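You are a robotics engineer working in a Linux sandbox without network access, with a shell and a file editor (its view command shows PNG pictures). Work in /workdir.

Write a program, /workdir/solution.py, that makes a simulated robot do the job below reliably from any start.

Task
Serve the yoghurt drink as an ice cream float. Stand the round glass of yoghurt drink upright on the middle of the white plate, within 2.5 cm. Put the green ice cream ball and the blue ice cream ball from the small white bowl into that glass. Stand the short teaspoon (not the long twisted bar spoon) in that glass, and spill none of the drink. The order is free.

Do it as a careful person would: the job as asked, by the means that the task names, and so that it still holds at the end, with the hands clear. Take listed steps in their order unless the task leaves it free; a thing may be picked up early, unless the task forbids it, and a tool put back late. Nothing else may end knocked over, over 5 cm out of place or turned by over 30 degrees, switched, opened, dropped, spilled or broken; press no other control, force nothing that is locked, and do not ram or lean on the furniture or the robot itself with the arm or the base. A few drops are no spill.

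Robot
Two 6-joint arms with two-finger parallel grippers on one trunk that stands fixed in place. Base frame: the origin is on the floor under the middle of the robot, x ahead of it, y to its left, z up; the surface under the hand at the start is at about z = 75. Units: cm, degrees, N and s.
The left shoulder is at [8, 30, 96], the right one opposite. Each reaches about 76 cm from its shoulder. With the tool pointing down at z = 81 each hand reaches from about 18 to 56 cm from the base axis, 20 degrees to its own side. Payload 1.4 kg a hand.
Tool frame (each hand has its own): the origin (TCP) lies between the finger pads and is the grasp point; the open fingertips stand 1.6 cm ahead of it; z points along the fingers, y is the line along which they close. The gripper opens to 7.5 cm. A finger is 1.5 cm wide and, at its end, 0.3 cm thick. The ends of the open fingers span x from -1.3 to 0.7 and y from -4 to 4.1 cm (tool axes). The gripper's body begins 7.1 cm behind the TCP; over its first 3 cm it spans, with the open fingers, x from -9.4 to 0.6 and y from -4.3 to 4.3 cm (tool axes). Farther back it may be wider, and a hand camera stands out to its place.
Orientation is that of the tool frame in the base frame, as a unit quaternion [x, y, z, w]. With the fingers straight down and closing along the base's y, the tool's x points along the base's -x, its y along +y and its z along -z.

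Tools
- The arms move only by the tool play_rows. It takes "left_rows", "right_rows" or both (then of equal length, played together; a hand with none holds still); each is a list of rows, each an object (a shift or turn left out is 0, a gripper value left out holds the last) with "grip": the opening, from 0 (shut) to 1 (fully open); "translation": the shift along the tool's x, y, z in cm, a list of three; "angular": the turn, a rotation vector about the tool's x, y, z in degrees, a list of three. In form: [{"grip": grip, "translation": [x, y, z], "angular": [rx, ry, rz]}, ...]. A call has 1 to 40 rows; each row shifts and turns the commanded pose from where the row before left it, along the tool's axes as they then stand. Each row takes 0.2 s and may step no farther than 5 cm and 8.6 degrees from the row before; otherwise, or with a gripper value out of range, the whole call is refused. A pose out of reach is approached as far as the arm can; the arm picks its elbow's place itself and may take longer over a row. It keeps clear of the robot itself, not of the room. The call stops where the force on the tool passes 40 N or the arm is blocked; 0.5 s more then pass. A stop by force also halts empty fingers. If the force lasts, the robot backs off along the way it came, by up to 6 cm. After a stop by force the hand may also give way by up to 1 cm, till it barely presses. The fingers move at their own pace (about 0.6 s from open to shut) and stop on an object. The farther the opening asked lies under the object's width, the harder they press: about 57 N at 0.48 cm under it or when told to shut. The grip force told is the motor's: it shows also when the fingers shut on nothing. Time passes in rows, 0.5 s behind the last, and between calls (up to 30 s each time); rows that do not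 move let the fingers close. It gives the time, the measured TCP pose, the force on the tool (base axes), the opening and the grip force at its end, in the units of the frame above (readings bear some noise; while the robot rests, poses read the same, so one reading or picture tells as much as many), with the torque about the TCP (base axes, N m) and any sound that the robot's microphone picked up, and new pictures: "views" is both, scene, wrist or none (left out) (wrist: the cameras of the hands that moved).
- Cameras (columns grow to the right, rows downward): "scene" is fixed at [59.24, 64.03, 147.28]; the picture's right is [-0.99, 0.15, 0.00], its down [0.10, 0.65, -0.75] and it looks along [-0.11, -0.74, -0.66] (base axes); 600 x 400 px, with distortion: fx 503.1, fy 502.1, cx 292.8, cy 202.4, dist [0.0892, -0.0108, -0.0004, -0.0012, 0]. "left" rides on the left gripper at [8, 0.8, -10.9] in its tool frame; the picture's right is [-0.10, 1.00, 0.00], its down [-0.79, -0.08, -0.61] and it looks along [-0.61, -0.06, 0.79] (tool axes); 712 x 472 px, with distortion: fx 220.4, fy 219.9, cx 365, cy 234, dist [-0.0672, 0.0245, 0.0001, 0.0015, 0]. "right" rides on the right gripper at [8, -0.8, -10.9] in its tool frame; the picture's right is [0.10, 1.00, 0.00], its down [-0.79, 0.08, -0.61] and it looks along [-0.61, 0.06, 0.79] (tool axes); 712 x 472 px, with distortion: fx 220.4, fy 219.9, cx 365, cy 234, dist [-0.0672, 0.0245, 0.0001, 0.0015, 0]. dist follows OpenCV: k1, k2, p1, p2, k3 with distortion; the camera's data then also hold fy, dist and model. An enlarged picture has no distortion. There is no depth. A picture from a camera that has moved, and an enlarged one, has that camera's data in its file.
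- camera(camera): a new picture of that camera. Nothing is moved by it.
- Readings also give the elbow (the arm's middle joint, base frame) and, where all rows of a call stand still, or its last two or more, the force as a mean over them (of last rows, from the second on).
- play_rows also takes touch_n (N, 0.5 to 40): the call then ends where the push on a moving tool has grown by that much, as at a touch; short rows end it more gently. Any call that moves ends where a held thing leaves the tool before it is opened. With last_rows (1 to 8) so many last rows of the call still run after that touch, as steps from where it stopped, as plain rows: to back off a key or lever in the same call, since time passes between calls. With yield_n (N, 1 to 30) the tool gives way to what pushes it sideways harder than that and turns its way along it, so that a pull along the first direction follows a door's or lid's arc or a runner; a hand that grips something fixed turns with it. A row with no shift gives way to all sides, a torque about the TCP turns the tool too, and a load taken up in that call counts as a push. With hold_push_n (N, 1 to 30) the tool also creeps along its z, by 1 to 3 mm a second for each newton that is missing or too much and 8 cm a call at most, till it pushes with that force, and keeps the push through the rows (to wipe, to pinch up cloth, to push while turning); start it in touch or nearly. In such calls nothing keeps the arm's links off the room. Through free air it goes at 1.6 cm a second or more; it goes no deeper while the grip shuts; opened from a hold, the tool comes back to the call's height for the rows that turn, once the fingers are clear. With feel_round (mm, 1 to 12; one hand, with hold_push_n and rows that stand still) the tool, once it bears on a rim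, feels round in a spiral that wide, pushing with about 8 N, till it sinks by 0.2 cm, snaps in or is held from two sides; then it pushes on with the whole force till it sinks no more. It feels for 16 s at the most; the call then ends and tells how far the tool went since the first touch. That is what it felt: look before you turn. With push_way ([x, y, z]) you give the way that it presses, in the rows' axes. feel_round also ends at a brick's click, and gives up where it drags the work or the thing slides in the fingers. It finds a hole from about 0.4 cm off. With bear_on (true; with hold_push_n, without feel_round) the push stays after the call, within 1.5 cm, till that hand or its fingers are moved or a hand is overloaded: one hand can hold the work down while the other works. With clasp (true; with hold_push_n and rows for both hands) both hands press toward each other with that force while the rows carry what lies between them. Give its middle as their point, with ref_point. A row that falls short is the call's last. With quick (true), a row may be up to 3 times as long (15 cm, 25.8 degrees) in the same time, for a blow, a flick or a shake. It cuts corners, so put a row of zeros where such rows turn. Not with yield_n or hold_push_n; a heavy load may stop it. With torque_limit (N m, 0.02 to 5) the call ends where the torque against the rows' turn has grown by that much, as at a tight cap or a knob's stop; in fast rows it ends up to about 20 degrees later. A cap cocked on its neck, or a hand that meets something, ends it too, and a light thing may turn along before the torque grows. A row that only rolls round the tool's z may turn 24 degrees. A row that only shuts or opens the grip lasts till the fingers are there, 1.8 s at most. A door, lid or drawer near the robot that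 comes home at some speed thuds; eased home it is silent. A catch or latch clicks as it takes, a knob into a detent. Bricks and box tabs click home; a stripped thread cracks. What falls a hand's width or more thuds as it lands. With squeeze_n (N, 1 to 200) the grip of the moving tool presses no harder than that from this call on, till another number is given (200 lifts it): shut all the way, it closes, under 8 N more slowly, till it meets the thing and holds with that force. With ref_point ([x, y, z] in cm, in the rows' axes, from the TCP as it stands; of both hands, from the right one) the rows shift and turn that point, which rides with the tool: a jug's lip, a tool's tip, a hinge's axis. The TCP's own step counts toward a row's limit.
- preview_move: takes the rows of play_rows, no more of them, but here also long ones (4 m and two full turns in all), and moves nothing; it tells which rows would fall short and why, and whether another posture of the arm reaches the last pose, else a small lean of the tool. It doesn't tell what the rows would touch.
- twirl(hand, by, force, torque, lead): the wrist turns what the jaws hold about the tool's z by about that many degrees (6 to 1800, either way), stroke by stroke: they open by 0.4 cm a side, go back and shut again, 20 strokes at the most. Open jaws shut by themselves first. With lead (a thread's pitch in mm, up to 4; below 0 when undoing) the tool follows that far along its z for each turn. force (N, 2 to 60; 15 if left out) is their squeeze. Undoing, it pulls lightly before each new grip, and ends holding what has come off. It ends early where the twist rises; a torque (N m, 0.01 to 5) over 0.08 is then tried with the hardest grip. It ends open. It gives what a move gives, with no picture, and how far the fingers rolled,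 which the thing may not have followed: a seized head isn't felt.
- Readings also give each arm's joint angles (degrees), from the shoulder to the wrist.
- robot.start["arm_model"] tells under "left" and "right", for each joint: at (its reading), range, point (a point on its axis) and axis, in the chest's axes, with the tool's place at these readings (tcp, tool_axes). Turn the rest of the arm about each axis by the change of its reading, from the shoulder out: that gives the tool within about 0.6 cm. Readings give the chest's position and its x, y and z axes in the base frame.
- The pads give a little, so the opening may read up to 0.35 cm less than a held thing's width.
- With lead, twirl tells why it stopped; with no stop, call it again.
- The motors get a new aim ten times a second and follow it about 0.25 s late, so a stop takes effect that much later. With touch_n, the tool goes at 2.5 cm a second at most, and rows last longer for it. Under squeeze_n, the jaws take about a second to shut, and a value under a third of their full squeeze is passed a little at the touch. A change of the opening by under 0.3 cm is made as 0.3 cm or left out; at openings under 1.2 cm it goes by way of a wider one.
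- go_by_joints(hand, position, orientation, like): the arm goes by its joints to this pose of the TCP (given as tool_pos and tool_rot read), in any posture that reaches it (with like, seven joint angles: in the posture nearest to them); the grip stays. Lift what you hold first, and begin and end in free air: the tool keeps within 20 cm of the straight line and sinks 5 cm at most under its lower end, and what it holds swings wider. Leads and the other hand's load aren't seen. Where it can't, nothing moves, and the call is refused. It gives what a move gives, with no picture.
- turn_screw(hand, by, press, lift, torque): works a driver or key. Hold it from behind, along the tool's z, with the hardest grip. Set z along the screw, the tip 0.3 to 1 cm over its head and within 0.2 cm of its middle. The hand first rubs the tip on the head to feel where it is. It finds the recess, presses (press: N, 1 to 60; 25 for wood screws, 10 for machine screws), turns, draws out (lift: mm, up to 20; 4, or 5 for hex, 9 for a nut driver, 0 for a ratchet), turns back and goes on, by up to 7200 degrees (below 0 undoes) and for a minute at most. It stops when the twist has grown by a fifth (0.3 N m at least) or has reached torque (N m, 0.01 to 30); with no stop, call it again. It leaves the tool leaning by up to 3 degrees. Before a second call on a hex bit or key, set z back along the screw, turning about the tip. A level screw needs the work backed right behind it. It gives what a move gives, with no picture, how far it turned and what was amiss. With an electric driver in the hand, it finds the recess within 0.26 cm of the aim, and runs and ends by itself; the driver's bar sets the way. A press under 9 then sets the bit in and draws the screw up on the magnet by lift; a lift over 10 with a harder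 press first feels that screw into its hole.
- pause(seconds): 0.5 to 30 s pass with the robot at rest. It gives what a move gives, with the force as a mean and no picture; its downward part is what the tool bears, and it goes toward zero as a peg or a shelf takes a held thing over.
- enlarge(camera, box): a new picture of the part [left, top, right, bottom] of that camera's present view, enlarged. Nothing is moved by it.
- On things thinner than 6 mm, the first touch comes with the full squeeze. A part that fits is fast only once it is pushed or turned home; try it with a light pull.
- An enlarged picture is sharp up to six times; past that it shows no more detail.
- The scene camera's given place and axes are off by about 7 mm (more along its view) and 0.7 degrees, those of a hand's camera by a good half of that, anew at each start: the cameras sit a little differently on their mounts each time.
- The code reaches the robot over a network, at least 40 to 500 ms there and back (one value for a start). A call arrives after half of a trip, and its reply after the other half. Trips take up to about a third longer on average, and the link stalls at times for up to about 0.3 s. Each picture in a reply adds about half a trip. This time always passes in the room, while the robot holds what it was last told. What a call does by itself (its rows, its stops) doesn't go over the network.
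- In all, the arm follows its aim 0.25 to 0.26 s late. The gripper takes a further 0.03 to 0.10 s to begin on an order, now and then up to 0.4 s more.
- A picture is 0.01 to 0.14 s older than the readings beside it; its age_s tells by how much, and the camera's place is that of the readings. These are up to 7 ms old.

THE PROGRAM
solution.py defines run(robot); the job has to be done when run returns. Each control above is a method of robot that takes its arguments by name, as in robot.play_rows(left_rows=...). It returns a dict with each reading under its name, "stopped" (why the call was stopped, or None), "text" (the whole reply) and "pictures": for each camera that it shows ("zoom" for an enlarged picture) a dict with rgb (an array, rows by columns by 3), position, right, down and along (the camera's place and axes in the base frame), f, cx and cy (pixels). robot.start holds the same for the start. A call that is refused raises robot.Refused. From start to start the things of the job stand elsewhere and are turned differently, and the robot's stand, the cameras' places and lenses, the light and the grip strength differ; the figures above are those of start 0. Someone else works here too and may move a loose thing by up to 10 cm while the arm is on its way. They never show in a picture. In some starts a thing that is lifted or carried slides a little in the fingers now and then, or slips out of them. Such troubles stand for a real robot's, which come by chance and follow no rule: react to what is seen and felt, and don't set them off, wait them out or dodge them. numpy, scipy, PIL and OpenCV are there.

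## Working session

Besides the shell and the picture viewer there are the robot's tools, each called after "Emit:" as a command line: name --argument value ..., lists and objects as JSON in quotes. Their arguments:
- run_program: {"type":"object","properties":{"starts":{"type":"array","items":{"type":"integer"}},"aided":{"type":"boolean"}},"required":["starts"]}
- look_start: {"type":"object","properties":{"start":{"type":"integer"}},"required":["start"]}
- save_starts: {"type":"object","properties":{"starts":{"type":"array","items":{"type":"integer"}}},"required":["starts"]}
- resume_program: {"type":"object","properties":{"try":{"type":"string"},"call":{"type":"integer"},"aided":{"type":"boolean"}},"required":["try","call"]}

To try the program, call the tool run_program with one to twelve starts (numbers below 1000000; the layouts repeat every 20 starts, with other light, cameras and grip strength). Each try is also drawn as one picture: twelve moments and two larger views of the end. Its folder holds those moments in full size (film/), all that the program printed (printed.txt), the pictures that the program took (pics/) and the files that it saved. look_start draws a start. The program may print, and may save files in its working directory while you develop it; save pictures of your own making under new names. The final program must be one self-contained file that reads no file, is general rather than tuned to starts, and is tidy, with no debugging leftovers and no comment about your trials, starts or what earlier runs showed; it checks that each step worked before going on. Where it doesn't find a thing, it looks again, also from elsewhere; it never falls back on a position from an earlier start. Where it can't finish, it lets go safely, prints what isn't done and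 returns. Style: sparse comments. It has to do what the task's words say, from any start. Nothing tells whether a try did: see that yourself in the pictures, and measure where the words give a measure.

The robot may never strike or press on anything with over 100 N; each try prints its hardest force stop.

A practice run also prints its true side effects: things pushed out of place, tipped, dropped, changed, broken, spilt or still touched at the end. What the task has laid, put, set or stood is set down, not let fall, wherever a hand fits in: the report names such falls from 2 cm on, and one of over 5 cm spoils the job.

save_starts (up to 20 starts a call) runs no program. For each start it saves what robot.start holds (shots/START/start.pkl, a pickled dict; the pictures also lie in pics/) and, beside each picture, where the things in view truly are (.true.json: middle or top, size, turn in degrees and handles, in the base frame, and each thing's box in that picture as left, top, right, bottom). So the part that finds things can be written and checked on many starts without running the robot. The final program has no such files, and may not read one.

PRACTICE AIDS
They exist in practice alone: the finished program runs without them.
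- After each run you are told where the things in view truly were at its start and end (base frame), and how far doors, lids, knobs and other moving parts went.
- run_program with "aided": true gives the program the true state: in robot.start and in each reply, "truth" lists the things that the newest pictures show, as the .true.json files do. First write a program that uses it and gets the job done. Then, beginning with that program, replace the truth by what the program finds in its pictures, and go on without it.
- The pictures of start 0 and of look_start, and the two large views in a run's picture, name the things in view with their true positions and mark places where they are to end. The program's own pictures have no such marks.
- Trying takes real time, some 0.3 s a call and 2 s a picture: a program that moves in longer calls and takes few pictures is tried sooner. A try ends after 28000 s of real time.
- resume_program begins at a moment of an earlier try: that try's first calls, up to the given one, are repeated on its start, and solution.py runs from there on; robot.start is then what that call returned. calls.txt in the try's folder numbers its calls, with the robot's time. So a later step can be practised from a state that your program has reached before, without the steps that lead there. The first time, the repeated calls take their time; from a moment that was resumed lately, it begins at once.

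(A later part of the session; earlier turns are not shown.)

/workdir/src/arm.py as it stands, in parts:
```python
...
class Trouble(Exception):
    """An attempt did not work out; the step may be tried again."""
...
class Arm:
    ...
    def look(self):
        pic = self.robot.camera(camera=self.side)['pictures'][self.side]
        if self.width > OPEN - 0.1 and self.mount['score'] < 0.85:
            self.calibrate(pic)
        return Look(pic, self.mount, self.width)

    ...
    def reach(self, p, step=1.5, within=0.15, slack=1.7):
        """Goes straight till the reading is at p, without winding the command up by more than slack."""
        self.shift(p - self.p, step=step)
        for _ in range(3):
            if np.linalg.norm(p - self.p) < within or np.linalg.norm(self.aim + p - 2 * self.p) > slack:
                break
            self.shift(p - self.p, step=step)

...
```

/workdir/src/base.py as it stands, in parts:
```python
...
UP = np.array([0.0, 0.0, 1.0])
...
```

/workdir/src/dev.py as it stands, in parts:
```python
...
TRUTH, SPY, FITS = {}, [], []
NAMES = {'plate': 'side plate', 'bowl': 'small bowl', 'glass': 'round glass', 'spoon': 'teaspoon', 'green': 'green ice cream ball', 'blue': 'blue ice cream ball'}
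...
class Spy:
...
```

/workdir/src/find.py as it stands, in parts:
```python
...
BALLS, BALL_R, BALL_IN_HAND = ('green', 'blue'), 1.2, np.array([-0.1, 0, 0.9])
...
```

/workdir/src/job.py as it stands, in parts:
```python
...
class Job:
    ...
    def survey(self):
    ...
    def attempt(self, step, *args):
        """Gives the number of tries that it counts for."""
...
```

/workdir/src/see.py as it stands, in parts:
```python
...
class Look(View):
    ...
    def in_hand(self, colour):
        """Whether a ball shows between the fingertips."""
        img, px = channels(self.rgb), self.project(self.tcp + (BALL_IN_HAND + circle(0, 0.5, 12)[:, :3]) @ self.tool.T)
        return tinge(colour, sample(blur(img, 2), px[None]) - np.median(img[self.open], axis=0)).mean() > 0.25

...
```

```bash
cd /workdir && cat > solution.py <<'E'
import numpy as np
def run(robot):
    def play(w, n=1, **kw):
        r = robot.play_rows(left_rows=[{'grip': w / 7.5}] + [{}] * (n - 1), **kw)
        return r['left_gripper_width'], r['left_finger_force'], r['stopped']
    def truth():
        t = [t for t in robot.camera(camera='scene')['truth'] if 'green ice' in t['name']]
        return t and t[0]['centre']
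    play(3.0, squeeze_n=200)
    for target, n in ((2.2, 24), (2.1, 24), (2.0, 24), (1.9, 16), (1.8, 10)):
        out, empty = [], 0
        for k in range(n):
            play((2.6, 2.6, 2.8)[k % 3])
            w, f, s = play(target)
            out.append(f"{w:.2f}/{f:.1f}{'H' if s else ''}")
            empty = empty + 1 if f < 0.35 else 0
            if empty > 2 and target < 2.15:
                print(target, ' '.join(out), 'EMPTY', truth())
                return
        print(target, ' '.join(out), truth())
E
```

```text
(no output)
```

Emit:
resume_program --try "027_start29" --call 65 --aided true

```text
start 29: the program ran to its end; ended at 164 s after 57 calls; force stops 0; side effects: ball green broken; ball green is still touched; picture: runs/029_start29/film.png
truly, at the start (base frame, cm): round glass middle [71.5, 34.9, 79.6], turned -45.0 degrees; side plate middle [46.5, 14.2, 76.0], turned -161.0 degrees; green ice cream ball middle [59.4, -5.7, 76.7], turned -45.0 degrees; blue ice cream ball middle [58.0, -1.4, 76.7], turned -45.0 degrees; teaspoon middle [24.7, 15.3, 75.7], turned -130.0 degrees; glass top [71.5, 34.9, 75.4], turned -45.0 degrees; mug middle [23.0, 43.5, 79.7], turned 155.0 degrees; opened yoghurt bottle middle [40.0, 47.0, 79.9], turned 125.0 degrees; small bowl middle [58.7, -3.5, 77.3], turned -45.0 degrees; tall glass middle [17.0, 52.3, 82.5], turned -45.0 degrees; paper straw middle [10.0, 56.8, 85.8], turned -39.0 degrees; paper straw middle [10.6, 58.0, 85.8], turned -5.0 degrees; paper straw middle [10.7, 58.9, 85.8], turned 8.0 degrees; paper straw middle [4.6, 58.3, 85.8], turned -170.0 degrees; foil lid of the white yoghurt bottle middle [65.0, 45.2, 84.6]; paper straw middle [9.0, 61.5, 85.8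], turned 60.0 degrees
truly, at the end (base frame, cm): round glass middle [46.4, 14.4, 80.2], turned -71.0 degrees; side plate middle [46.5, 14.2, 76.0], turned -160.0 degrees; green ice cream ball middle [59.5, -5.5, 76.5], turned -41.0 degrees; teaspoon middle [24.7, 15.3, 75.7], turned -130.0 degrees; glass top [46.4, 14.4, 76.0], turned -71.0 degrees; small bowl middle [58.7, -3.5, 77.3], turned -45.0 degrees; bar spoon middle [79.9, -19.1, 75.4], turned -45.0 degrees; crumpled foil lid middle [87.1, 14.9, 75.4], turned -43.0 degrees; sealed ice cream pouch middle [100.5, 8.6, 76.3]
truly, parts that move: syrup pump slides from 0 (shut) to 13 (open) mm: -0 at the start, -0 to -0 on the way, -0 at the end
2.2 2.21/0.0 2.02/2.8 2.02/2.5 2.32/0.0 2.16/0.0 2.16/0.0 2.16/0.0 2.16/0.1 2.16/0.0 2.16/0.0 2.16/0.1 2.16/0.0 2.16/0.1 2.16/0.1 2.16/0.0 2.16/0.1 2.16/0.1 2.16/0.1 2.16/0.0 2.16/0.1 2.16/0.2 2.16/0.1 2.16/0.1 2.16/0.1 [59.5, -5.5, 76.5]
2.1 2.05/0.0 2.05/0.0 2.05/0.1 EMPTY [59.5, -5.5, 76.5]
```

```bash
cd /workdir && cat > solution.py <<'E'
import numpy as np
from scipy.spatial.transform import Rotation as Rot
def run(robot):
    up = Rot.from_quat(robot.start['left_tool_rot']).as_matrix()[2]
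    def play(w, n=1, **kw):
        r = robot.play_rows(left_rows=[{'grip': w / 7.5}] + [{}] * (n - 1), **kw)
        return r['left_gripper_width'], r['left_finger_force'], r['stopped']
    def lift(dz):
        r = robot.play_rows(left_rows=[{'translation': (up * dz / 6).tolist()}] * 6)
        return f"z{r['left_tool_pos'][2]:.1f} {r['left_gripper_width']:.2f}/{r['left_finger_force']:.1f}{'H' if r['stopped'] else ''}"
    def truth():
        t = [t for t in robot.camera(camera='scene')['truth'] if 'green ice' in t['name']]
        return t and t[0]['centre']
    play(3.0, squeeze_n=200)
    for target in (2.45, 2.4, 2.35, 2.3, 2.25):
        out = []
        for k in range(6):
            play(3.2)
            w0 = play(2.8)[0]
            w, f, s = play(target)
            w2, f2, s = play(target, 3)
            out.append(f"{w0:.2f}>{w:.2f}/{f:.1f}>{w2:.2f}/{f2:.1f}")
        t0 = truth()
        print(target, ' '.join(out), t0, lift(2.0), truth(), lift(-2.0))
        if t0[2] < 76.6:
            return
E
```

```text
(no output)
```

Emit:
resume_program --try "027_start29" --call 65 --aided true

```text
start 29: the program ran to its end; ended at 248 s after 141 calls; force stops 0; side effects: none; picture: runs/030_start29/film.png
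truly, at the start (base frame, cm): round glass middle [71.5, 34.9, 79.6], turned -45.0 degrees; side plate middle [46.5, 14.2, 76.0], turned -161.0 degrees; green ice cream ball middle [59.4, -5.7, 76.7], turned -45.0 degrees; blue ice cream ball middle [58.0, -1.4, 76.7], turned -45.0 degrees; teaspoon middle [24.7, 15.3, 75.7], turned -130.0 degrees; glass top [71.5, 34.9, 75.4], turned -45.0 degrees; mug middle [23.0, 43.5, 79.7], turned 155.0 degrees; opened yoghurt bottle middle [40.0, 47.0, 79.9], turned 125.0 degrees; small bowl middle [58.7, -3.5, 77.3], turned -45.0 degrees; tall glass middle [17.0, 52.3, 82.5], turned -45.0 degrees; paper straw middle [10.0, 56.8, 85.8], turned -39.0 degrees; paper straw middle [10.6, 58.0, 85.8], turned -5.0 degrees; paper straw middle [10.7, 58.9, 85.8], turned 8.0 degrees; paper straw middle [4.6, 58.3, 85.8], turned -170.0 degrees; foil lid of the white yoghurt bottle middle [65.0, 45.2, 84.6]; paper straw middle [9.0, 61.5, 85.8], turned 60.0 degrees
truly, at the end (base frame, cm): round glass middle [46.4, 14.4, 80.2], turned -71.0 degrees; side plate middle [46.5, 14.2, 76.0], turned -160.0 degrees; green ice cream ball middle [59.7, -5.5, 76.7], turned -7.0 degrees; teaspoon middle [24.7, 15.3, 75.7], turned -130.0 degrees; small bowl middle [58.7, -3.5, 77.3], turned -45.0 degrees; bar spoon middle [79.9, -19.1, 75.4], turned -45.0 degrees; crumpled foil lid middle [87.1, 14.9, 75.4], turned -43.0 degrees; sealed ice cream pouch middle [100.5, 8.6, 76.3]; squeezed yoghurt bottle middle [93.4, 24.3, 76.9], turned -145.0 degrees
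2.45 2.81>2.51/0.0>2.51/0.2 2.81>2.51/0.1>2.51/0.0 2.81>2.51/0.0>2.51/0.1 2.81>2.51/0.0>2.51/0.0 2.81>2.51/0.0>2.51/0.0 2.81>2.51/0.1>2.51/0.1 [59.5, -5.5, 76.7] z78.4 2.51/0.0 [59.5, -5.6, 76.7] z78.8 2.51/0.0
2.4 2.81>2.40/0.1>2.40/0.1 2.81>2.40/0.1>2.40/0.1 2.81>2.40/0.2>2.40/0.1 2.81>2.40/0.1>2.40/0.1 2.81>2.40/0.0>2.40/0.0 2.81>2.40/0.0>2.40/0.1 [59.5, -5.6, 76.7] z78.4 2.40/0.1 [59.5, -5.6, 76.7] z78.5 2.40/0.1
2.35 2.81>2.30/0.1>2.30/0.0 2.81>2.30/0.0>2.30/0.1 2.81>2.30/0.0>2.30/0.0 2.81>2.30/0.2>2.30/0.0 2.81>2.30/0.0>2.30/0.0 2.81>2.30/0.1>2.30/0.2 [59.6, -5.5, 76.7] z78.4 2.30/0.0 [59.6, -5.5, 76.7] z78.6 2.30/0.0
2.3 2.81>2.30/0.1>2.30/0.0 2.81>2.30/0.1>2.30/0.1 2.81>2.30/0.1>2.30/0.1 2.81>2.30/0.0>2.30/0.0 2.81>2.30/0.0>2.30/0.1 2.81>2.30/0.1>2.30/0.0 [59.7, -5.4, 76.7] z78.3 2.30/0.0 [59.6, -5.5, 76.7] z78.5 2.30/0.1
2.25 2.81>2.30/0.1>2.30/0.0 2.81>2.30/0.0>2.30/0.1 2.81>2.30/0.0>2.30/0.1 2.81>2.30/0.0>2.30/0.1 2.81>2.30/0.1>2.30/0.0 2.81>2.30/0.1>2.30/0.0 [59.7, -5.4, 76.7] z78.7 2.30/0.0 [59.7, -5.5, 76.7] z78.9 2.30/0.1
```

```bash
cd /workdir && grep -h -A7 "spoon touch" runs/027_start{22,34,32,20,21}/moves.txt | grep -E "spoon touch|n=[26] " | sed -e 's/.*\] w=/w=/' -e 's/stopped in \(row [0-9]\).*left the tool.*/LEFT/' -e 's/.*spoon touch.*/\nT/' | tr '\n' ' ' | sed 's/ T /\nT /g'; echo
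cat > src/e7.py <<'E'


def run(robot):
    from collections import Counter
    robot = Spy(robot)
    job = Job(robot)
    job.survey()

    def z(name):
        robot.camera(camera='scene')
        return TRUTH[NAMES[name]]['centre'][2]

    def soft(f, *a, **k):
        with contextlib.suppress(Trouble):
            f(*a, **k)

    def seize(arm, name, *a):
        p = arm.p
        soft(arm.grip, 2.8, squeeze_n=200)
        for target in (2.36, 2.28, 2.2):
            out = []
            for k in range(12):
                soft(arm.grip, (2.7, 2.73, 2.77, 2.8)[k % 4])
                soft(arm.grip, target, wait=1)
                out.append(f'{arm.width:.2f}/{arm.force:.1f}')
            soft(arm.shift, 4.5 * UP, step=1.0)
            seen = arm.look().in_hand(name)
            up = z(name)
            print(name, target, ' '.join(out), '| up', round(arm.p[2] - p[2], 1), round(up - 76.7, 1), seen)
            if up < 76.6:
                break
            if up < 77.5:
                soft(arm.grip, 3.6)
                arm.reach(p + 0.6 * UP, step=0.5, within=0.3, slack=1.1)
                soft(arm.grip, 2.8)
            soft(arm.reach, p, step=0.4, within=0.2, slack=1.2)
        soft(arm.grip, 3.0)
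        raise Trouble('over')
    job.seize = seize
    for colour in BALLS:
        job.attempt(job.pick_ball, colour)
E
cd src; cat base.py find.py fit.py see.py arm.py room.py dev.py job.py e7.py > ../solution.py
```

```text
T w=0.61 13.5   w=7.45 0.0   
T w=0.17 31.0   w=0.75 0.2   w=0.17 40.5   w=0.75 0.9   w=0.17 40.3   w=0.71 0.1   w=0.14 60.2   
T w=0.73 23.5   w=1.22 0.0   w=0.7 38.4   w=1.3 0.0   w=0.7 40.3   w=1.3 0.1   w=0.7 39.9   
T w=0.76 14.0   
T w=0.64 12.8   w=0.64 12.3   w=0.64 12.4   w=0.64 12.5   w=0.64 12.6   
T w=0.73 22.9   w=1.23 0.1   w=0.7 42.6   w=1.3 0.0   w=0.77 9.8   
T w=0.6 14.3   w=0.6 14.0   w=0.6 14.2   w=0.6 14.3   w=0.6 13.2   
T w=0.68 43.5   w=1.28 0.0   w=0.76 10.5   w=0.56 0.0   
T w=0.74 12.7   w=0.06 0.0   
T w=0.62 15.7   w=0.62 15.7   w=0.62 15.4   w=0.62 15.7   
T w=0.68 44.9   w=1.28 0.0   w=0.74 9.7   
```

Emit:
run_program --starts '[22,34,29]' --aided true

```text
start 22: the program ran to its end; ended at 288 s after 184 calls; force stops 0; side effects: ball green broken; picture: runs/031_start22/film.png
truly, at the start (base frame, cm): round glass middle [70.2, -5.9, 79.6], turned -90.0 degrees; side plate middle [26.8, -4.8, 76.0], turned -89.0 degrees; green ice cream ball middle [33.0, -26.0, 76.7], turned -90.0 degrees; blue ice cream ball middle [35.0, -22.0, 76.7], turned -90.0 degrees; teaspoon middle [42.2, 17.7, 75.7], turned 167.0 degrees; glass top [70.2, -5.9, 75.4], turned -90.0 degrees; small bowl middle [34.0, -24.0, 77.3], turned -90.0 degrees; mug middle [42.0, 34.5, 79.7], turned 110.0 degrees; tall glass middle [44.0, 45.0, 82.5], turned -90.0 degrees; paper straw middle [42.3, 53.1, 85.8], turned -84.0 degrees; paper straw middle [43.5, 53.5, 85.8], turned -50.0 degrees; paper straw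 middle [44.3, 54.1, 85.8], turned -37.0 degrees; paper straw middle [44.7, 54.8, 85.8], turned -26.0 degrees; paper straw middle [39.5, 58.0, 85.8], turned 145.0 degrees; paper straw middle [45.0, 55.7, 85.8], turned -14.0 degrees; paper straw middle [40.2, 58.6, 85.8], turned 134.0 degrees
truly, at the end (base frame, cm): round glass middle [70.2, -5.9, 79.6], turned -90.0 degrees; side plate middle [26.8, -4.8, 76.0], turned -89.0 degrees; green ice cream ball middle [32.7, -25.1, 76.5], turned -138.0 degrees; blue ice cream ball middle [34.7, -21.8, 76.7], turned -167.0 degrees; teaspoon middle [42.2, 17.7, 75.7], turned 167.0 degrees; glass top [70.2, -5.9, 75.4], turned -90.0 degrees; small bowl middle [34.0, -23.9, 77.3], turned -89.0 degrees; paper straw middle [39.5, 58.0, 85.8], turned 145.0 degrees; paper straw middle [40.2, 58.6, 85.8], turned 134.0 degrees; paper straw middle [42.3, 53.1, 85.8], turned -84.0 degrees; paper straw middle [43.5, 53.5, 85.8], turned -50.0 degrees; paper straw middle [44.3, 54.1, 85.8], turned -37.0 degrees; paper straw middle [44.7, 54.8, 85.8], turned -26.0 degrees; paper straw middle [45.0, 55.7, 85.8], turned -14.0 degrees; paper straw middle [44.2, 58.2, 85.8], turned 48.0 degrees; paper straw middle [44.8, 57.1, 85.8], turned 15.0 degrees
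green 2.36 2.31/0.3 2.41/0.0 2.41/0.0 2.41/0.1 2.41/0.0 2.41/0.0 2.41/0.0 2.41/0.1 2.41/0.1 2.41/0.1 2.41/0.1 2.41/0.0 | up 3.9 0.0 False
green 2.28 2.31/0.1 2.31/0.5 2.31/0.4 2.31/0.3 2.28/0.0 2.28/0.1 2.28/0.1 2.28/0.1 2.28/0.0 2.28/0.2 2.28/0.0 2.28/0.1 | up 3.7 -0.2 False
trying again: over
blue 2.36 2.31/0.1 2.41/0.0 2.41/0.0 2.41/0.0 2.41/0.1 2.41/0.0 2.41/0.0 2.41/0.0 2.41/0.1 2.41/0.1 2.41/0.0 2.41/0.0 | up 3.7 0.0 False
blue 2.28 2.31/0.5 2.31/0.9 2.31/0.6 2.31/0.2 2.38/0.1 2.28/0.8 2.28/0.1 2.28/0.3 2.31/0.8 2.31/0.7 2.31/0.4 2.31/0.2 | up 3.7 3.8 True
blue 2.2 2.24/0.6 2.04/2.5 2.01/2.8 2.04/3.1 2.07/2.0 2.18/1.2 2.21/0.9 2.21/0.7 2.04/2.5 2.04/2.5 2.04/2.3 2.04/3.0 | up 4.5 4.0 True
trying again: over

start 34: the program ran to its end; ended at 196 s after 150 calls; force stops 0; side effects: ball green broken; ball blue broken; picture: runs/031_start34/film.png
truly, at the start (base frame, cm): round glass middle [70.2, -10.9, 79.6], turned -90.0 degrees; side plate middle [27.4, -4.3, 76.0], turned 16.0 degrees; green ice cream ball middle [33.0, -31.0, 76.7], turned -90.0 degrees; blue ice cream ball middle [35.0, -27.0, 76.7], turned -90.0 degrees; teaspoon middle [24.2, 15.3, 75.7], turned -152.0 degrees; glass top [70.2, -10.9, 75.4], turned -90.0 degrees; mug middle [42.0, 29.5, 79.7], turned 110.0 degrees; small bowl middle [34.0, -29.0, 77.3], turned -90.0 degrees; paper straw middle [42.3, 48.1, 85.8], turned -84.0 degrees; tall glass middle [44.0, 40.0, 82.5], turned -90.0 degrees; paper straw middle [43.5, 48.5, 85.8], turned -50.0 degrees; paper straw middle [44.3, 49.1, 85.8], turned -37.0 degrees; paper straw middle [44.7, 49.8, 85.8], turned -26.0 degrees; paper straw middle [39.5, 53.0, 85.8], turned 145.0 degrees; paper straw middle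 [45.0, 50.7, 85.8], turned -14.0 degrees; paper straw middle [40.2, 53.6, 85.8], turned 134.0 degrees
truly, at the end (base frame, cm): round glass middle [70.2, -10.9, 79.6], turned -90.0 degrees; side plate middle [27.4, -4.3, 76.0], turned 16.0 degrees; green ice cream ball middle [32.4, -30.9, 76.5], turned -109.0 degrees; blue ice cream ball middle [34.5, -26.7, 76.5], turned -103.0 degrees; teaspoon middle [24.2, 15.3, 75.7], turned -152.0 degrees; glass top [70.2, -10.9, 75.4], turned -90.0 degrees; small bowl middle [33.9, -29.0, 77.3], turned -91.0 degrees; paper straw middle [39.5, 53.0, 85.8], turned 145.0 degrees; paper straw middle [40.2, 53.6, 85.8], turned 134.0 degrees; paper straw middle [42.3, 48.1, 85.8], turned -84.0 degrees; paper straw middle [43.5, 48.5, 85.8], turned -50.0 degrees; paper straw middle [44.2, 53.2, 85.8], turned 48.0 degrees; paper straw middle [44.3, 49.1, 85.8], turned -37.0 degrees; paper straw middle [44.7, 49.8, 85.8], turned -26.0 degrees; paper straw middle [44.8, 52.1, 85.8], turned 15.0 degrees; paper straw middle [45.0, 50.7, 85.8], turned -14.0 degrees
green 2.36 2.39/0.0 2.39/0.0 2.39/0.1 2.39/0.0 2.39/0.1 2.39/0.0 2.39/0.1 2.39/0.1 2.39/0.0 2.39/0.1 2.39/0.0 2.39/0.0 | up 3.7 0.0 False
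green 2.28 2.29/0.6 2.29/0.0 2.31/0.8 2.29/0.0 2.29/0.1 2.29/0.1 2.29/0.1 2.29/0.1 2.29/0.0 2.29/0.0 2.29/0.1 2.29/0.0 | up 3.9 -0.2 False
trying again: over
blue 2.36 2.39/0.2 2.39/0.1 2.39/0.0 2.39/0.1 2.39/0.0 2.39/0.1 2.39/0.0 2.39/0.0 2.39/0.1 2.39/0.1 2.39/0.0 2.39/0.1 | up 3.8 0.0 False
blue 2.28 2.29/0.1 2.29/0.1 2.29/0.1 2.29/0.0 2.29/0.1 2.29/0.0 2.29/0.0 2.29/0.2 2.29/0.1 2.29/0.0 2.29/0.0 2.29/0.1 | up 4.0 -0.2 False
trying again: over

start 29: the program ran to its end; ended at 195 s after 131 calls; force stops 0; side effects: none; picture: runs/031_start29/film.png
truly, at the start (base frame, cm): round glass middle [71.5, 34.9, 79.6], turned -45.0 degrees; side plate middle [46.5, 14.2, 76.0], turned -161.0 degrees; green ice cream ball middle [59.4, -5.7, 76.7], turned -45.0 degrees; blue ice cream ball middle [58.0, -1.4, 76.7], turned -45.0 degrees; teaspoon middle [24.7, 15.3, 75.7], turned -130.0 degrees; glass top [71.5, 34.9, 75.4], turned -45.0 degrees; mug middle [23.0, 43.5, 79.7], turned 155.0 degrees; opened yoghurt bottle middle [40.0, 47.0, 79.9], turned 125.0 degrees; small bowl middle [58.7, -3.5, 77.3], turned -45.0 degrees; tall glass middle [17.0, 52.3, 82.5], turned -45.0 degrees; paper straw middle [10.0, 56.8, 85.8], turned -39.0 degrees; paper straw middle [10.6, 58.0, 85.8], turned -5.0 degrees; paper straw middle [10.7, 58.9, 85.8], turned 8.0 degrees; paper straw middle [4.6, 58.3, 85.8], turned -170.0 degrees; foil lid of the white yoghurt bottle middle [65.0, 45.2, 84.6]; paper straw middle [9.0, 61.5, 85.8], turned 60.0 degrees
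truly, at the end (base frame, cm): round glass middle [71.5, 34.9, 79.6], turned -45.0 degrees; side plate middle [46.5, 14.2, 76.0], turned -161.0 degrees; green ice cream ball middle [59.8, -5.8, 76.7], turned -17.0 degrees; blue ice cream ball middle [57.4, -5.1, 76.7], turned 24.0 degrees; teaspoon middle [24.7, 15.3, 75.7], turned -130.0 degrees; glass top [71.5, 34.9, 75.4], turned -45.0 degrees; small bowl middle [58.6, -3.5, 77.3], turned -45.0 degrees; lid middle [20.2, 69.6, 98.1], turned -33.0 degrees; paper straw middle [10.6, 58.0, 85.8], turned -5.0 degrees; paper straw middle [10.0, 56.8, 85.8], turned -39.0 degrees; paper straw middle [10.7, 58.9, 85.8], turned 8.0 degrees; tall glass middle [17.0, 52.3, 82.5], turned -45.0 degrees; paper straw middle [9.0, 61.5, 85.8], turned 60.0 degrees; milk carton middle [20.2, 69.6, 86.6], turned -33.0 degrees; mug middle [23.0, 43.5, 79.7], turned 155.0 degrees; paper straw middle [7.7, 61.8, 85.8], turned 93.0 degrees
truly, parts that move: syrup pump slides from 0 (shut) to 13 (open) mm: -0 at the start, -0 to -0 on the way, -0 at the end
trying again: the fingers did not get round the green ball
blue 2.36 2.40/0.0 2.40/0.0 2.40/0.2 2.40/0.0 2.40/0.0 2.40/0.1 2.40/0.0 2.40/0.0 2.40/0.0 2.40/0.1 2.40/0.1 2.40/0.1 | up 2.4 0.0 False
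blue 2.28 2.30/0.1 2.30/0.1 2.30/0.1 2.30/0.2 2.30/0.0 2.30/0.1 2.30/0.1 2.30/0.1 2.30/0.1 2.30/0.0 2.30/0.1 2.30/0.1 | up 2.8 0.0 False
blue 2.2 2.19/0.0 2.19/0.0 2.19/0.0 2.19/0.1 2.19/0.0 2.19/0.1 2.19/0.0 2.19/0.0 2.19/0.1 2.19/0.1 2.19/0.0 2.19/0.0 | up 2.6 0.0 False
trying again: over
```

```bash
cd /workdir && cat > src/e8.py <<'E'


def run(robot):
    from collections import Counter
    robot = Spy(robot)
    job = Job(robot)
    job.survey()

    def z(name):
        robot.camera(camera='scene')
        return TRUTH[NAMES[name]]['centre'][2]

    def soft(f, *a, **k):
        with contextlib.suppress(Trouble):
            f(*a, **k)

    def seize(arm, name, *a):
        p = arm.p
        soft(arm.grip, 2.9, squeeze_n=200)
        out, empty = [], 0
        for k in range(40):
            soft(arm.grip, 2.55, squeeze_n=200)
            w0 = arm.width
            soft(arm.grip, 2.33, wait=1, squeeze_n=1)
            out.append(f'{w0:.2f}>{arm.width:.2f}/{arm.force:.1f}')
            if k % 4 == 3:
                if z(name) < 76.6:
                    break
                soft(arm.grip, 2.9, squeeze_n=200)
        soft(arm.shift, 4.5 * UP, step=1.0)
        seen = arm.look().in_hand(name)
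        print(name, len(out), dict(Counter(o.split('/')[0] for o in out)), 'forces', np.percentile([float(o.split('/')[1]) for o in out], [0, 25, 50, 75, 100]), out[-5:], '| up', round(arm.p[2] - p[2], 1), round(z(name) - 76.7, 1), seen)
        soft(arm.reach, p, step=0.4, within=0.2, slack=1.2)
        soft(arm.grip, 3.0)
        raise Trouble('over')
    job.seize = seize
    for colour in BALLS:
        job.attempt(job.pick_ball, colour)
E
cd src; cat base.py find.py fit.py see.py arm.py room.py dev.py job.py e8.py > ../solution.py; cd ..; W=190 tools/lg.sh 027_start21 160 166 all;  W=190 tools/lg.sh 027_start21 194 199 all; W=190 tools/lg.sh 027_start22 116 126 all
```

```text
 . 160 l n=2 p=[36.5 8.84 76.86] lag=[-0.41 0. 1.06] [ 1. -0.4 -0.2] F=[-5.7, 2.7, 8.7] w=3.22 0.0 
[160 271s] spoon touch True [-0.1 0.15 0.16]
 . 161 l n=6 p=[36.95 8.66 76.88] lag=[ 0.04 -0.18 1.08] [ 0.1 -1.5 0.1] F=[-3.0, 1.1, 7.3] w=0.68 43.5 
 . 162 l n=2 p=[36.91 8.68 76.93] lag=[-0. -0.16 1.13] [ 0.4 -1.6 0. ] F=[-1.1, 0.2, 0.1] w=1.28 0.0 
 . 163 l n=6 p=[36.93 8.64 76.94] lag=[ 0.02 -0.2 1.14] [ 0.3 -1.7 -0. ] F=[0.2, 0.0, 0.5] w=0.76 10.5 
 . 164 l n=13 p=[36.47 8.93 82.53] lag=[-0.44 0.09 -5.33] [ 0.8 0.7 -0.3] F=[0.2, -1.0, -0.2] w=0.56 0.1 stopped in row 8 (left hand): the held thing left the tool
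[165 282s] trouble the left arm halted: stopped in row 8 (left hand): the held thing left the tool
 . 166 l n=6 p=[36.36 9.2 87.51] lag=[-0.11 0.27 -0.49] [ 0.6 0.6 -0.1] F=[-0.4, 0.4, -2.7] w=0.56 0.0 
 . 194 l n=2 p=[35.74 9.65 76.96] lag=[ 0.12 -0.15 0.78] [-0.1 -0.2 -0. ] F=[-0.2, -0.4, 5.1] w=3.22 0.1 
 . 195 l n=2 p=[35.79 9.72 76.93] lag=[ 0.17 -0.08 1.15] [ 0.3 -0.7 -0.1] F=[-2.9, 0.2, 7.6] w=3.24 0.5 
[195 349s] spoon touch True [0.05 0.11 0.23]
 . 196 l n=6 p=[35.71 9.93 76.9 ] lag=[0.09 0.13 1.12] [ 1.2 -1. -0. ] F=[-3.3, 0.9, 7.1] w=0.74 12.7 
 . 197 l n=13 p=[35.43 10.07 82.43] lag=[-0.19 0.27 -5.45] [0.8 0.1 0.1] F=[0.1, 0.0, -0.6] w=0.06 0.1 stopped in row 8 (left hand): the held thing left the tool
[198 357s] trouble the left arm halted: stopped in row 8 (left hand): the held thing left the tool
 . 199 l n=6 p=[35.34 10.33 87.47] lag=[-0.09 0.26 -0.53] [ 0.6 0.5 -0.1] F=[0.5, -1.8, -2.7] w=0.06 0.0 
 . 116 l n=2 p=[43.12 17.13 76.58] lag=[-0.34 -0.28 0.5 ] [-0.5 -0.1 -0.7] F=[-3.7, 0.7, 3.6] w=3.26 0.0 
 . 117 l n=2 p=[43.15 17.12 76.57] lag=[-0.32 -0.28 0.89] [-0.6 -0.2 -0.7] F=[-1.1, -0.7, 3.3] w=3.26 0.1 
 . 118 l n=2 p=[43.15 17.11 76.53] lag=[-0.32 -0.29 1.25] [-0.6 -0.2 -0.7] F=[-2.8, 0.8, 6.3] w=3.26 0.1 
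[118 225s] spoon touch True [ 0.01 -0. -0.07]
 . 119 l n=6 p=[43.15 16.66 76.49] lag=[-0.32 -0.74 1.21] [-1.7 0.2 -0.6] F=[-1.1, -0.1, 6.0] w=0.61 13.5 
 . 120 l n=5 p=[42.69 17.09 78.83] lag=[-0.78 -0.31 -0.96] [-0.5 1.5 -0.4] F=[1.5, -0.7, -3.4] w=0.61 12.8 
 . 121 l n=21 p=[43.33 16.92 80.57] lag=[-0.45 0.21 -0.99] [ 0.4 1.2 25.6] F=[1.9, -1.1, -0.2] w=0.0 34.2 stopped in row 15 (left hand): the held thing left the tool
[122 236s] trouble the left arm halted: stopped in row 15 (left hand): the held thing left the tool
 . 123 l n=14 p=[40.11 17.85 93.17] lag=[ 0.13 -0.29 -0.33] [-0.1 0.2 -0.8] F=[3.7, -1.8, 0.3] w=7.45 0.1 
[124 240s] fit spoon [48.95 18.23 75. ] 90 score 0.83 d=[ 1.84 -1.07 1.5 ] -8 tcp [40.12 17.83 93.21]
 . 125 l n=6 p=[55.2 16.21 93.97] lag=[-0.02 -0.3 0.43] [-0. -0.7 -0.6] F=[-12.7, 3.1, -4.0] w=7.45 0.0 
```

Emit:
run_program --starts '[22,34]' --aided true

```text
start 22: the program ran to its end; ended at 335 s after 242 calls; force stops 0; side effects: none; picture: runs/032_start22/film.png
truly, at the start (base frame, cm): round glass middle [70.2, -5.9, 79.6], turned -90.0 degrees; side plate middle [26.8, -4.8, 76.0], turned -89.0 degrees; green ice cream ball middle [33.0, -26.0, 76.7], turned -90.0 degrees; blue ice cream ball middle [35.0, -22.0, 76.7], turned -90.0 degrees; teaspoon middle [42.2, 17.7, 75.7], turned 167.0 degrees; glass top [70.2, -5.9, 75.4], turned -90.0 degrees; small bowl middle [34.0, -24.0, 77.3], turned -90.0 degrees; mug middle [42.0, 34.5, 79.7], turned 110.0 degrees; tall glass middle [44.0, 45.0, 82.5], turned -90.0 degrees; paper straw middle [42.3, 53.1, 85.8], turned -84.0 degrees; paper straw middle [43.5, 53.5, 85.8], turned -50.0 degrees; paper straw middle [44.3, 54.1, 85.8], turned -37.0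 degrees; paper straw middle [44.7, 54.8, 85.8], turned -26.0 degrees; paper straw middle [39.5, 58.0, 85.8], turned 145.0 degrees; paper straw middle [45.0, 55.7, 85.8], turned -14.0 degrees; paper straw middle [40.2, 58.6, 85.8], turned 134.0 degrees
truly, at the end (base frame, cm): round glass middle [70.2, -5.9, 79.6], turned -90.0 degrees; side plate middle [26.8, -4.8, 76.0], turned -89.0 degrees; green ice cream ball middle [32.4, -25.8, 76.7], turned -142.0 degrees; blue ice cream ball middle [35.1, -21.9, 76.7], turned -92.0 degrees; teaspoon middle [42.2, 17.7, 75.7], turned 167.0 degrees; glass top [70.2, -5.9, 75.4], turned -90.0 degrees; small bowl middle [33.8, -24.1, 77.3], turned -91.0 degrees; paper straw middle [39.5, 58.0, 85.8], turned 145.0 degrees; paper straw middle [40.2, 58.6, 85.8], turned 134.0 degrees; paper straw middle [42.3, 53.1, 85.8], turned -84.0 degrees; paper straw middle [43.5, 53.5, 85.8], turned -50.0 degrees; paper straw middle [44.3, 54.1, 85.8], turned -37.0 degrees; paper straw middle [44.7, 54.8, 85.8], turned -26.0 degrees; paper straw middle [45.0, 55.7, 85.8], turned -14.0 degrees; paper straw middle [44.2, 58.2, 85.8], turned 48.0 degrees; paper straw middle [44.8, 57.1, 85.8], turned 15.0 degrees
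green 40 {'2.58>2.21': 12, '2.52>2.18': 7, '2.55>2.18': 8, '2.55>2.28': 2, '2.58>2.18': 1, '2.58>2.28': 2, '2.52>2.24': 3, '2.52>2.14': 1, '2.55>2.24': 1, '2.58>2.31': 2, '2.62>2.21': 1} forces [0.1 0.8 1.1 1.3 2.4] ['2.55>2.18/1.3', '2.58>2.21/1.1', '2.58>2.31/0.4', '2.58>2.31/0.1', '2.62>2.21/0.7'] | up 3.8 0.0 False
trying again: over
blue 40 {'2.55>2.28': 2, '2.58>2.18': 5, '2.58>2.21': 12, '2.52>2.18': 10, '2.55>2.18': 6, '2.58>2.31': 3, '2.62>2.21': 1, '2.52>2.24': 1} forces [0.1  0.9  1.2  1.45 2.9 ] ['2.52>2.18/1.8', '2.58>2.18/1.2', '2.58>2.21/0.9', '2.52>2.18/2.9', '2.55>2.18/1.7'] | up 3.7 0.0 False
trying again: over

start 34: the program ran to its end; ended at 284 s after 242 calls; force stops 0; side effects: none; picture: runs/032_start34/film.png
truly, at the start (base frame, cm): round glass middle [70.2, -10.9, 79.6], turned -90.0 degrees; side plate middle [27.4, -4.3, 76.0], turned 16.0 degrees; green ice cream ball middle [33.0, -31.0, 76.7], turned -90.0 degrees; blue ice cream ball middle [35.0, -27.0, 76.7], turned -90.0 degrees; teaspoon middle [24.2, 15.3, 75.7], turned -152.0 degrees; glass top [70.2, -10.9, 75.4], turned -90.0 degrees; mug middle [42.0, 29.5, 79.7], turned 110.0 degrees; small bowl middle [34.0, -29.0, 77.3], turned -90.0 degrees; paper straw middle [42.3, 48.1, 85.8], turned -84.0 degrees; tall glass middle [44.0, 40.0, 82.5], turned -90.0 degrees; paper straw middle [43.5, 48.5, 85.8], turned -50.0 degrees; paper straw middle [44.3, 49.1, 85.8], turned -37.0 degrees; paper straw middle [44.7, 49.8, 85.8], turned -26.0 degrees; paper straw middle [39.5, 53.0, 85.8], turned 145.0 degrees; paper straw middle [45.0, 50.7, 85.8], turned -14.0 degrees; paper straw middle [40.2, 53.6, 85.8], turned 134.0 degrees
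truly, at the end (base frame, cm): round glass middle [70.2, -10.9, 79.6], turned -90.0 degrees; side plate middle [27.4, -4.3, 76.0], turned 16.0 degrees; green ice cream ball middle [32.0, -30.9, 76.7], turned -109.0 degrees; blue ice cream ball middle [34.0, -26.8, 76.7], turned -108.0 degrees; teaspoon middle [24.2, 15.3, 75.7], turned -152.0 degrees; glass top [70.2, -10.9, 75.4], turned -90.0 degrees; small bowl middle [33.9, -29.0, 77.3], turned -91.0 degrees; paper straw middle [39.5, 53.0, 85.8], turned 145.0 degrees; paper straw middle [40.2, 53.6, 85.8], turned 134.0 degrees; paper straw middle [42.3, 48.1, 85.8], turned -84.0 degrees; paper straw middle [43.5, 48.5, 85.8], turned -50.0 degrees; paper straw middle [44.2, 53.2, 85.8], turned 48.0 degrees; paper straw middle [44.3, 49.1, 85.8], turned -37.0 degrees; paper straw middle [44.7, 49.8, 85.8], turned -26.0 degrees; paper straw middle [44.8, 52.1, 85.8], turned 15.0 degrees; paper straw middle [45.0, 50.7, 85.8], turned -14.0 degrees
green 40 {'2.50>2.16': 2, '2.55>2.16': 3, '2.57>2.18': 3, '2.57>2.29': 4, '2.60>2.29': 3, '2.60>2.31': 2, '2.52>2.24': 1, '2.52>2.16': 5, '2.57>2.21': 2, '2.60>2.21': 7, '2.55>2.26': 3, '2.55>2.18': 4, '2.50>2.18': 1} forces [0.   0.4  1.   1.23 2.1 ] ['2.52>2.16/1.7', '2.55>2.26/0.1', '2.55>2.18/1.0', '2.57>2.29/0.3', '2.60>2.21/1.1'] | up 3.8 0.0 False
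trying again: over
blue 40 {'2.50>2.16': 4, '2.55>2.26': 2, '2.55>2.18': 7, '2.57>2.21': 7, '2.44>2.16': 1, '2.57>2.29': 1, '2.60>2.21': 7, '2.52>2.16': 7, '2.57>2.18': 2, '2.52>2.24': 1, '2.52>2.21': 1} forces [0.3  0.8  1.1  1.32 2.1 ] ['2.52>2.16/2.0', '2.55>2.18/1.3', '2.57>2.21/0.7', '2.50>2.16/1.4', '2.55>2.26/0.3'] | up 3.8 0.0 False
trying again: over
```

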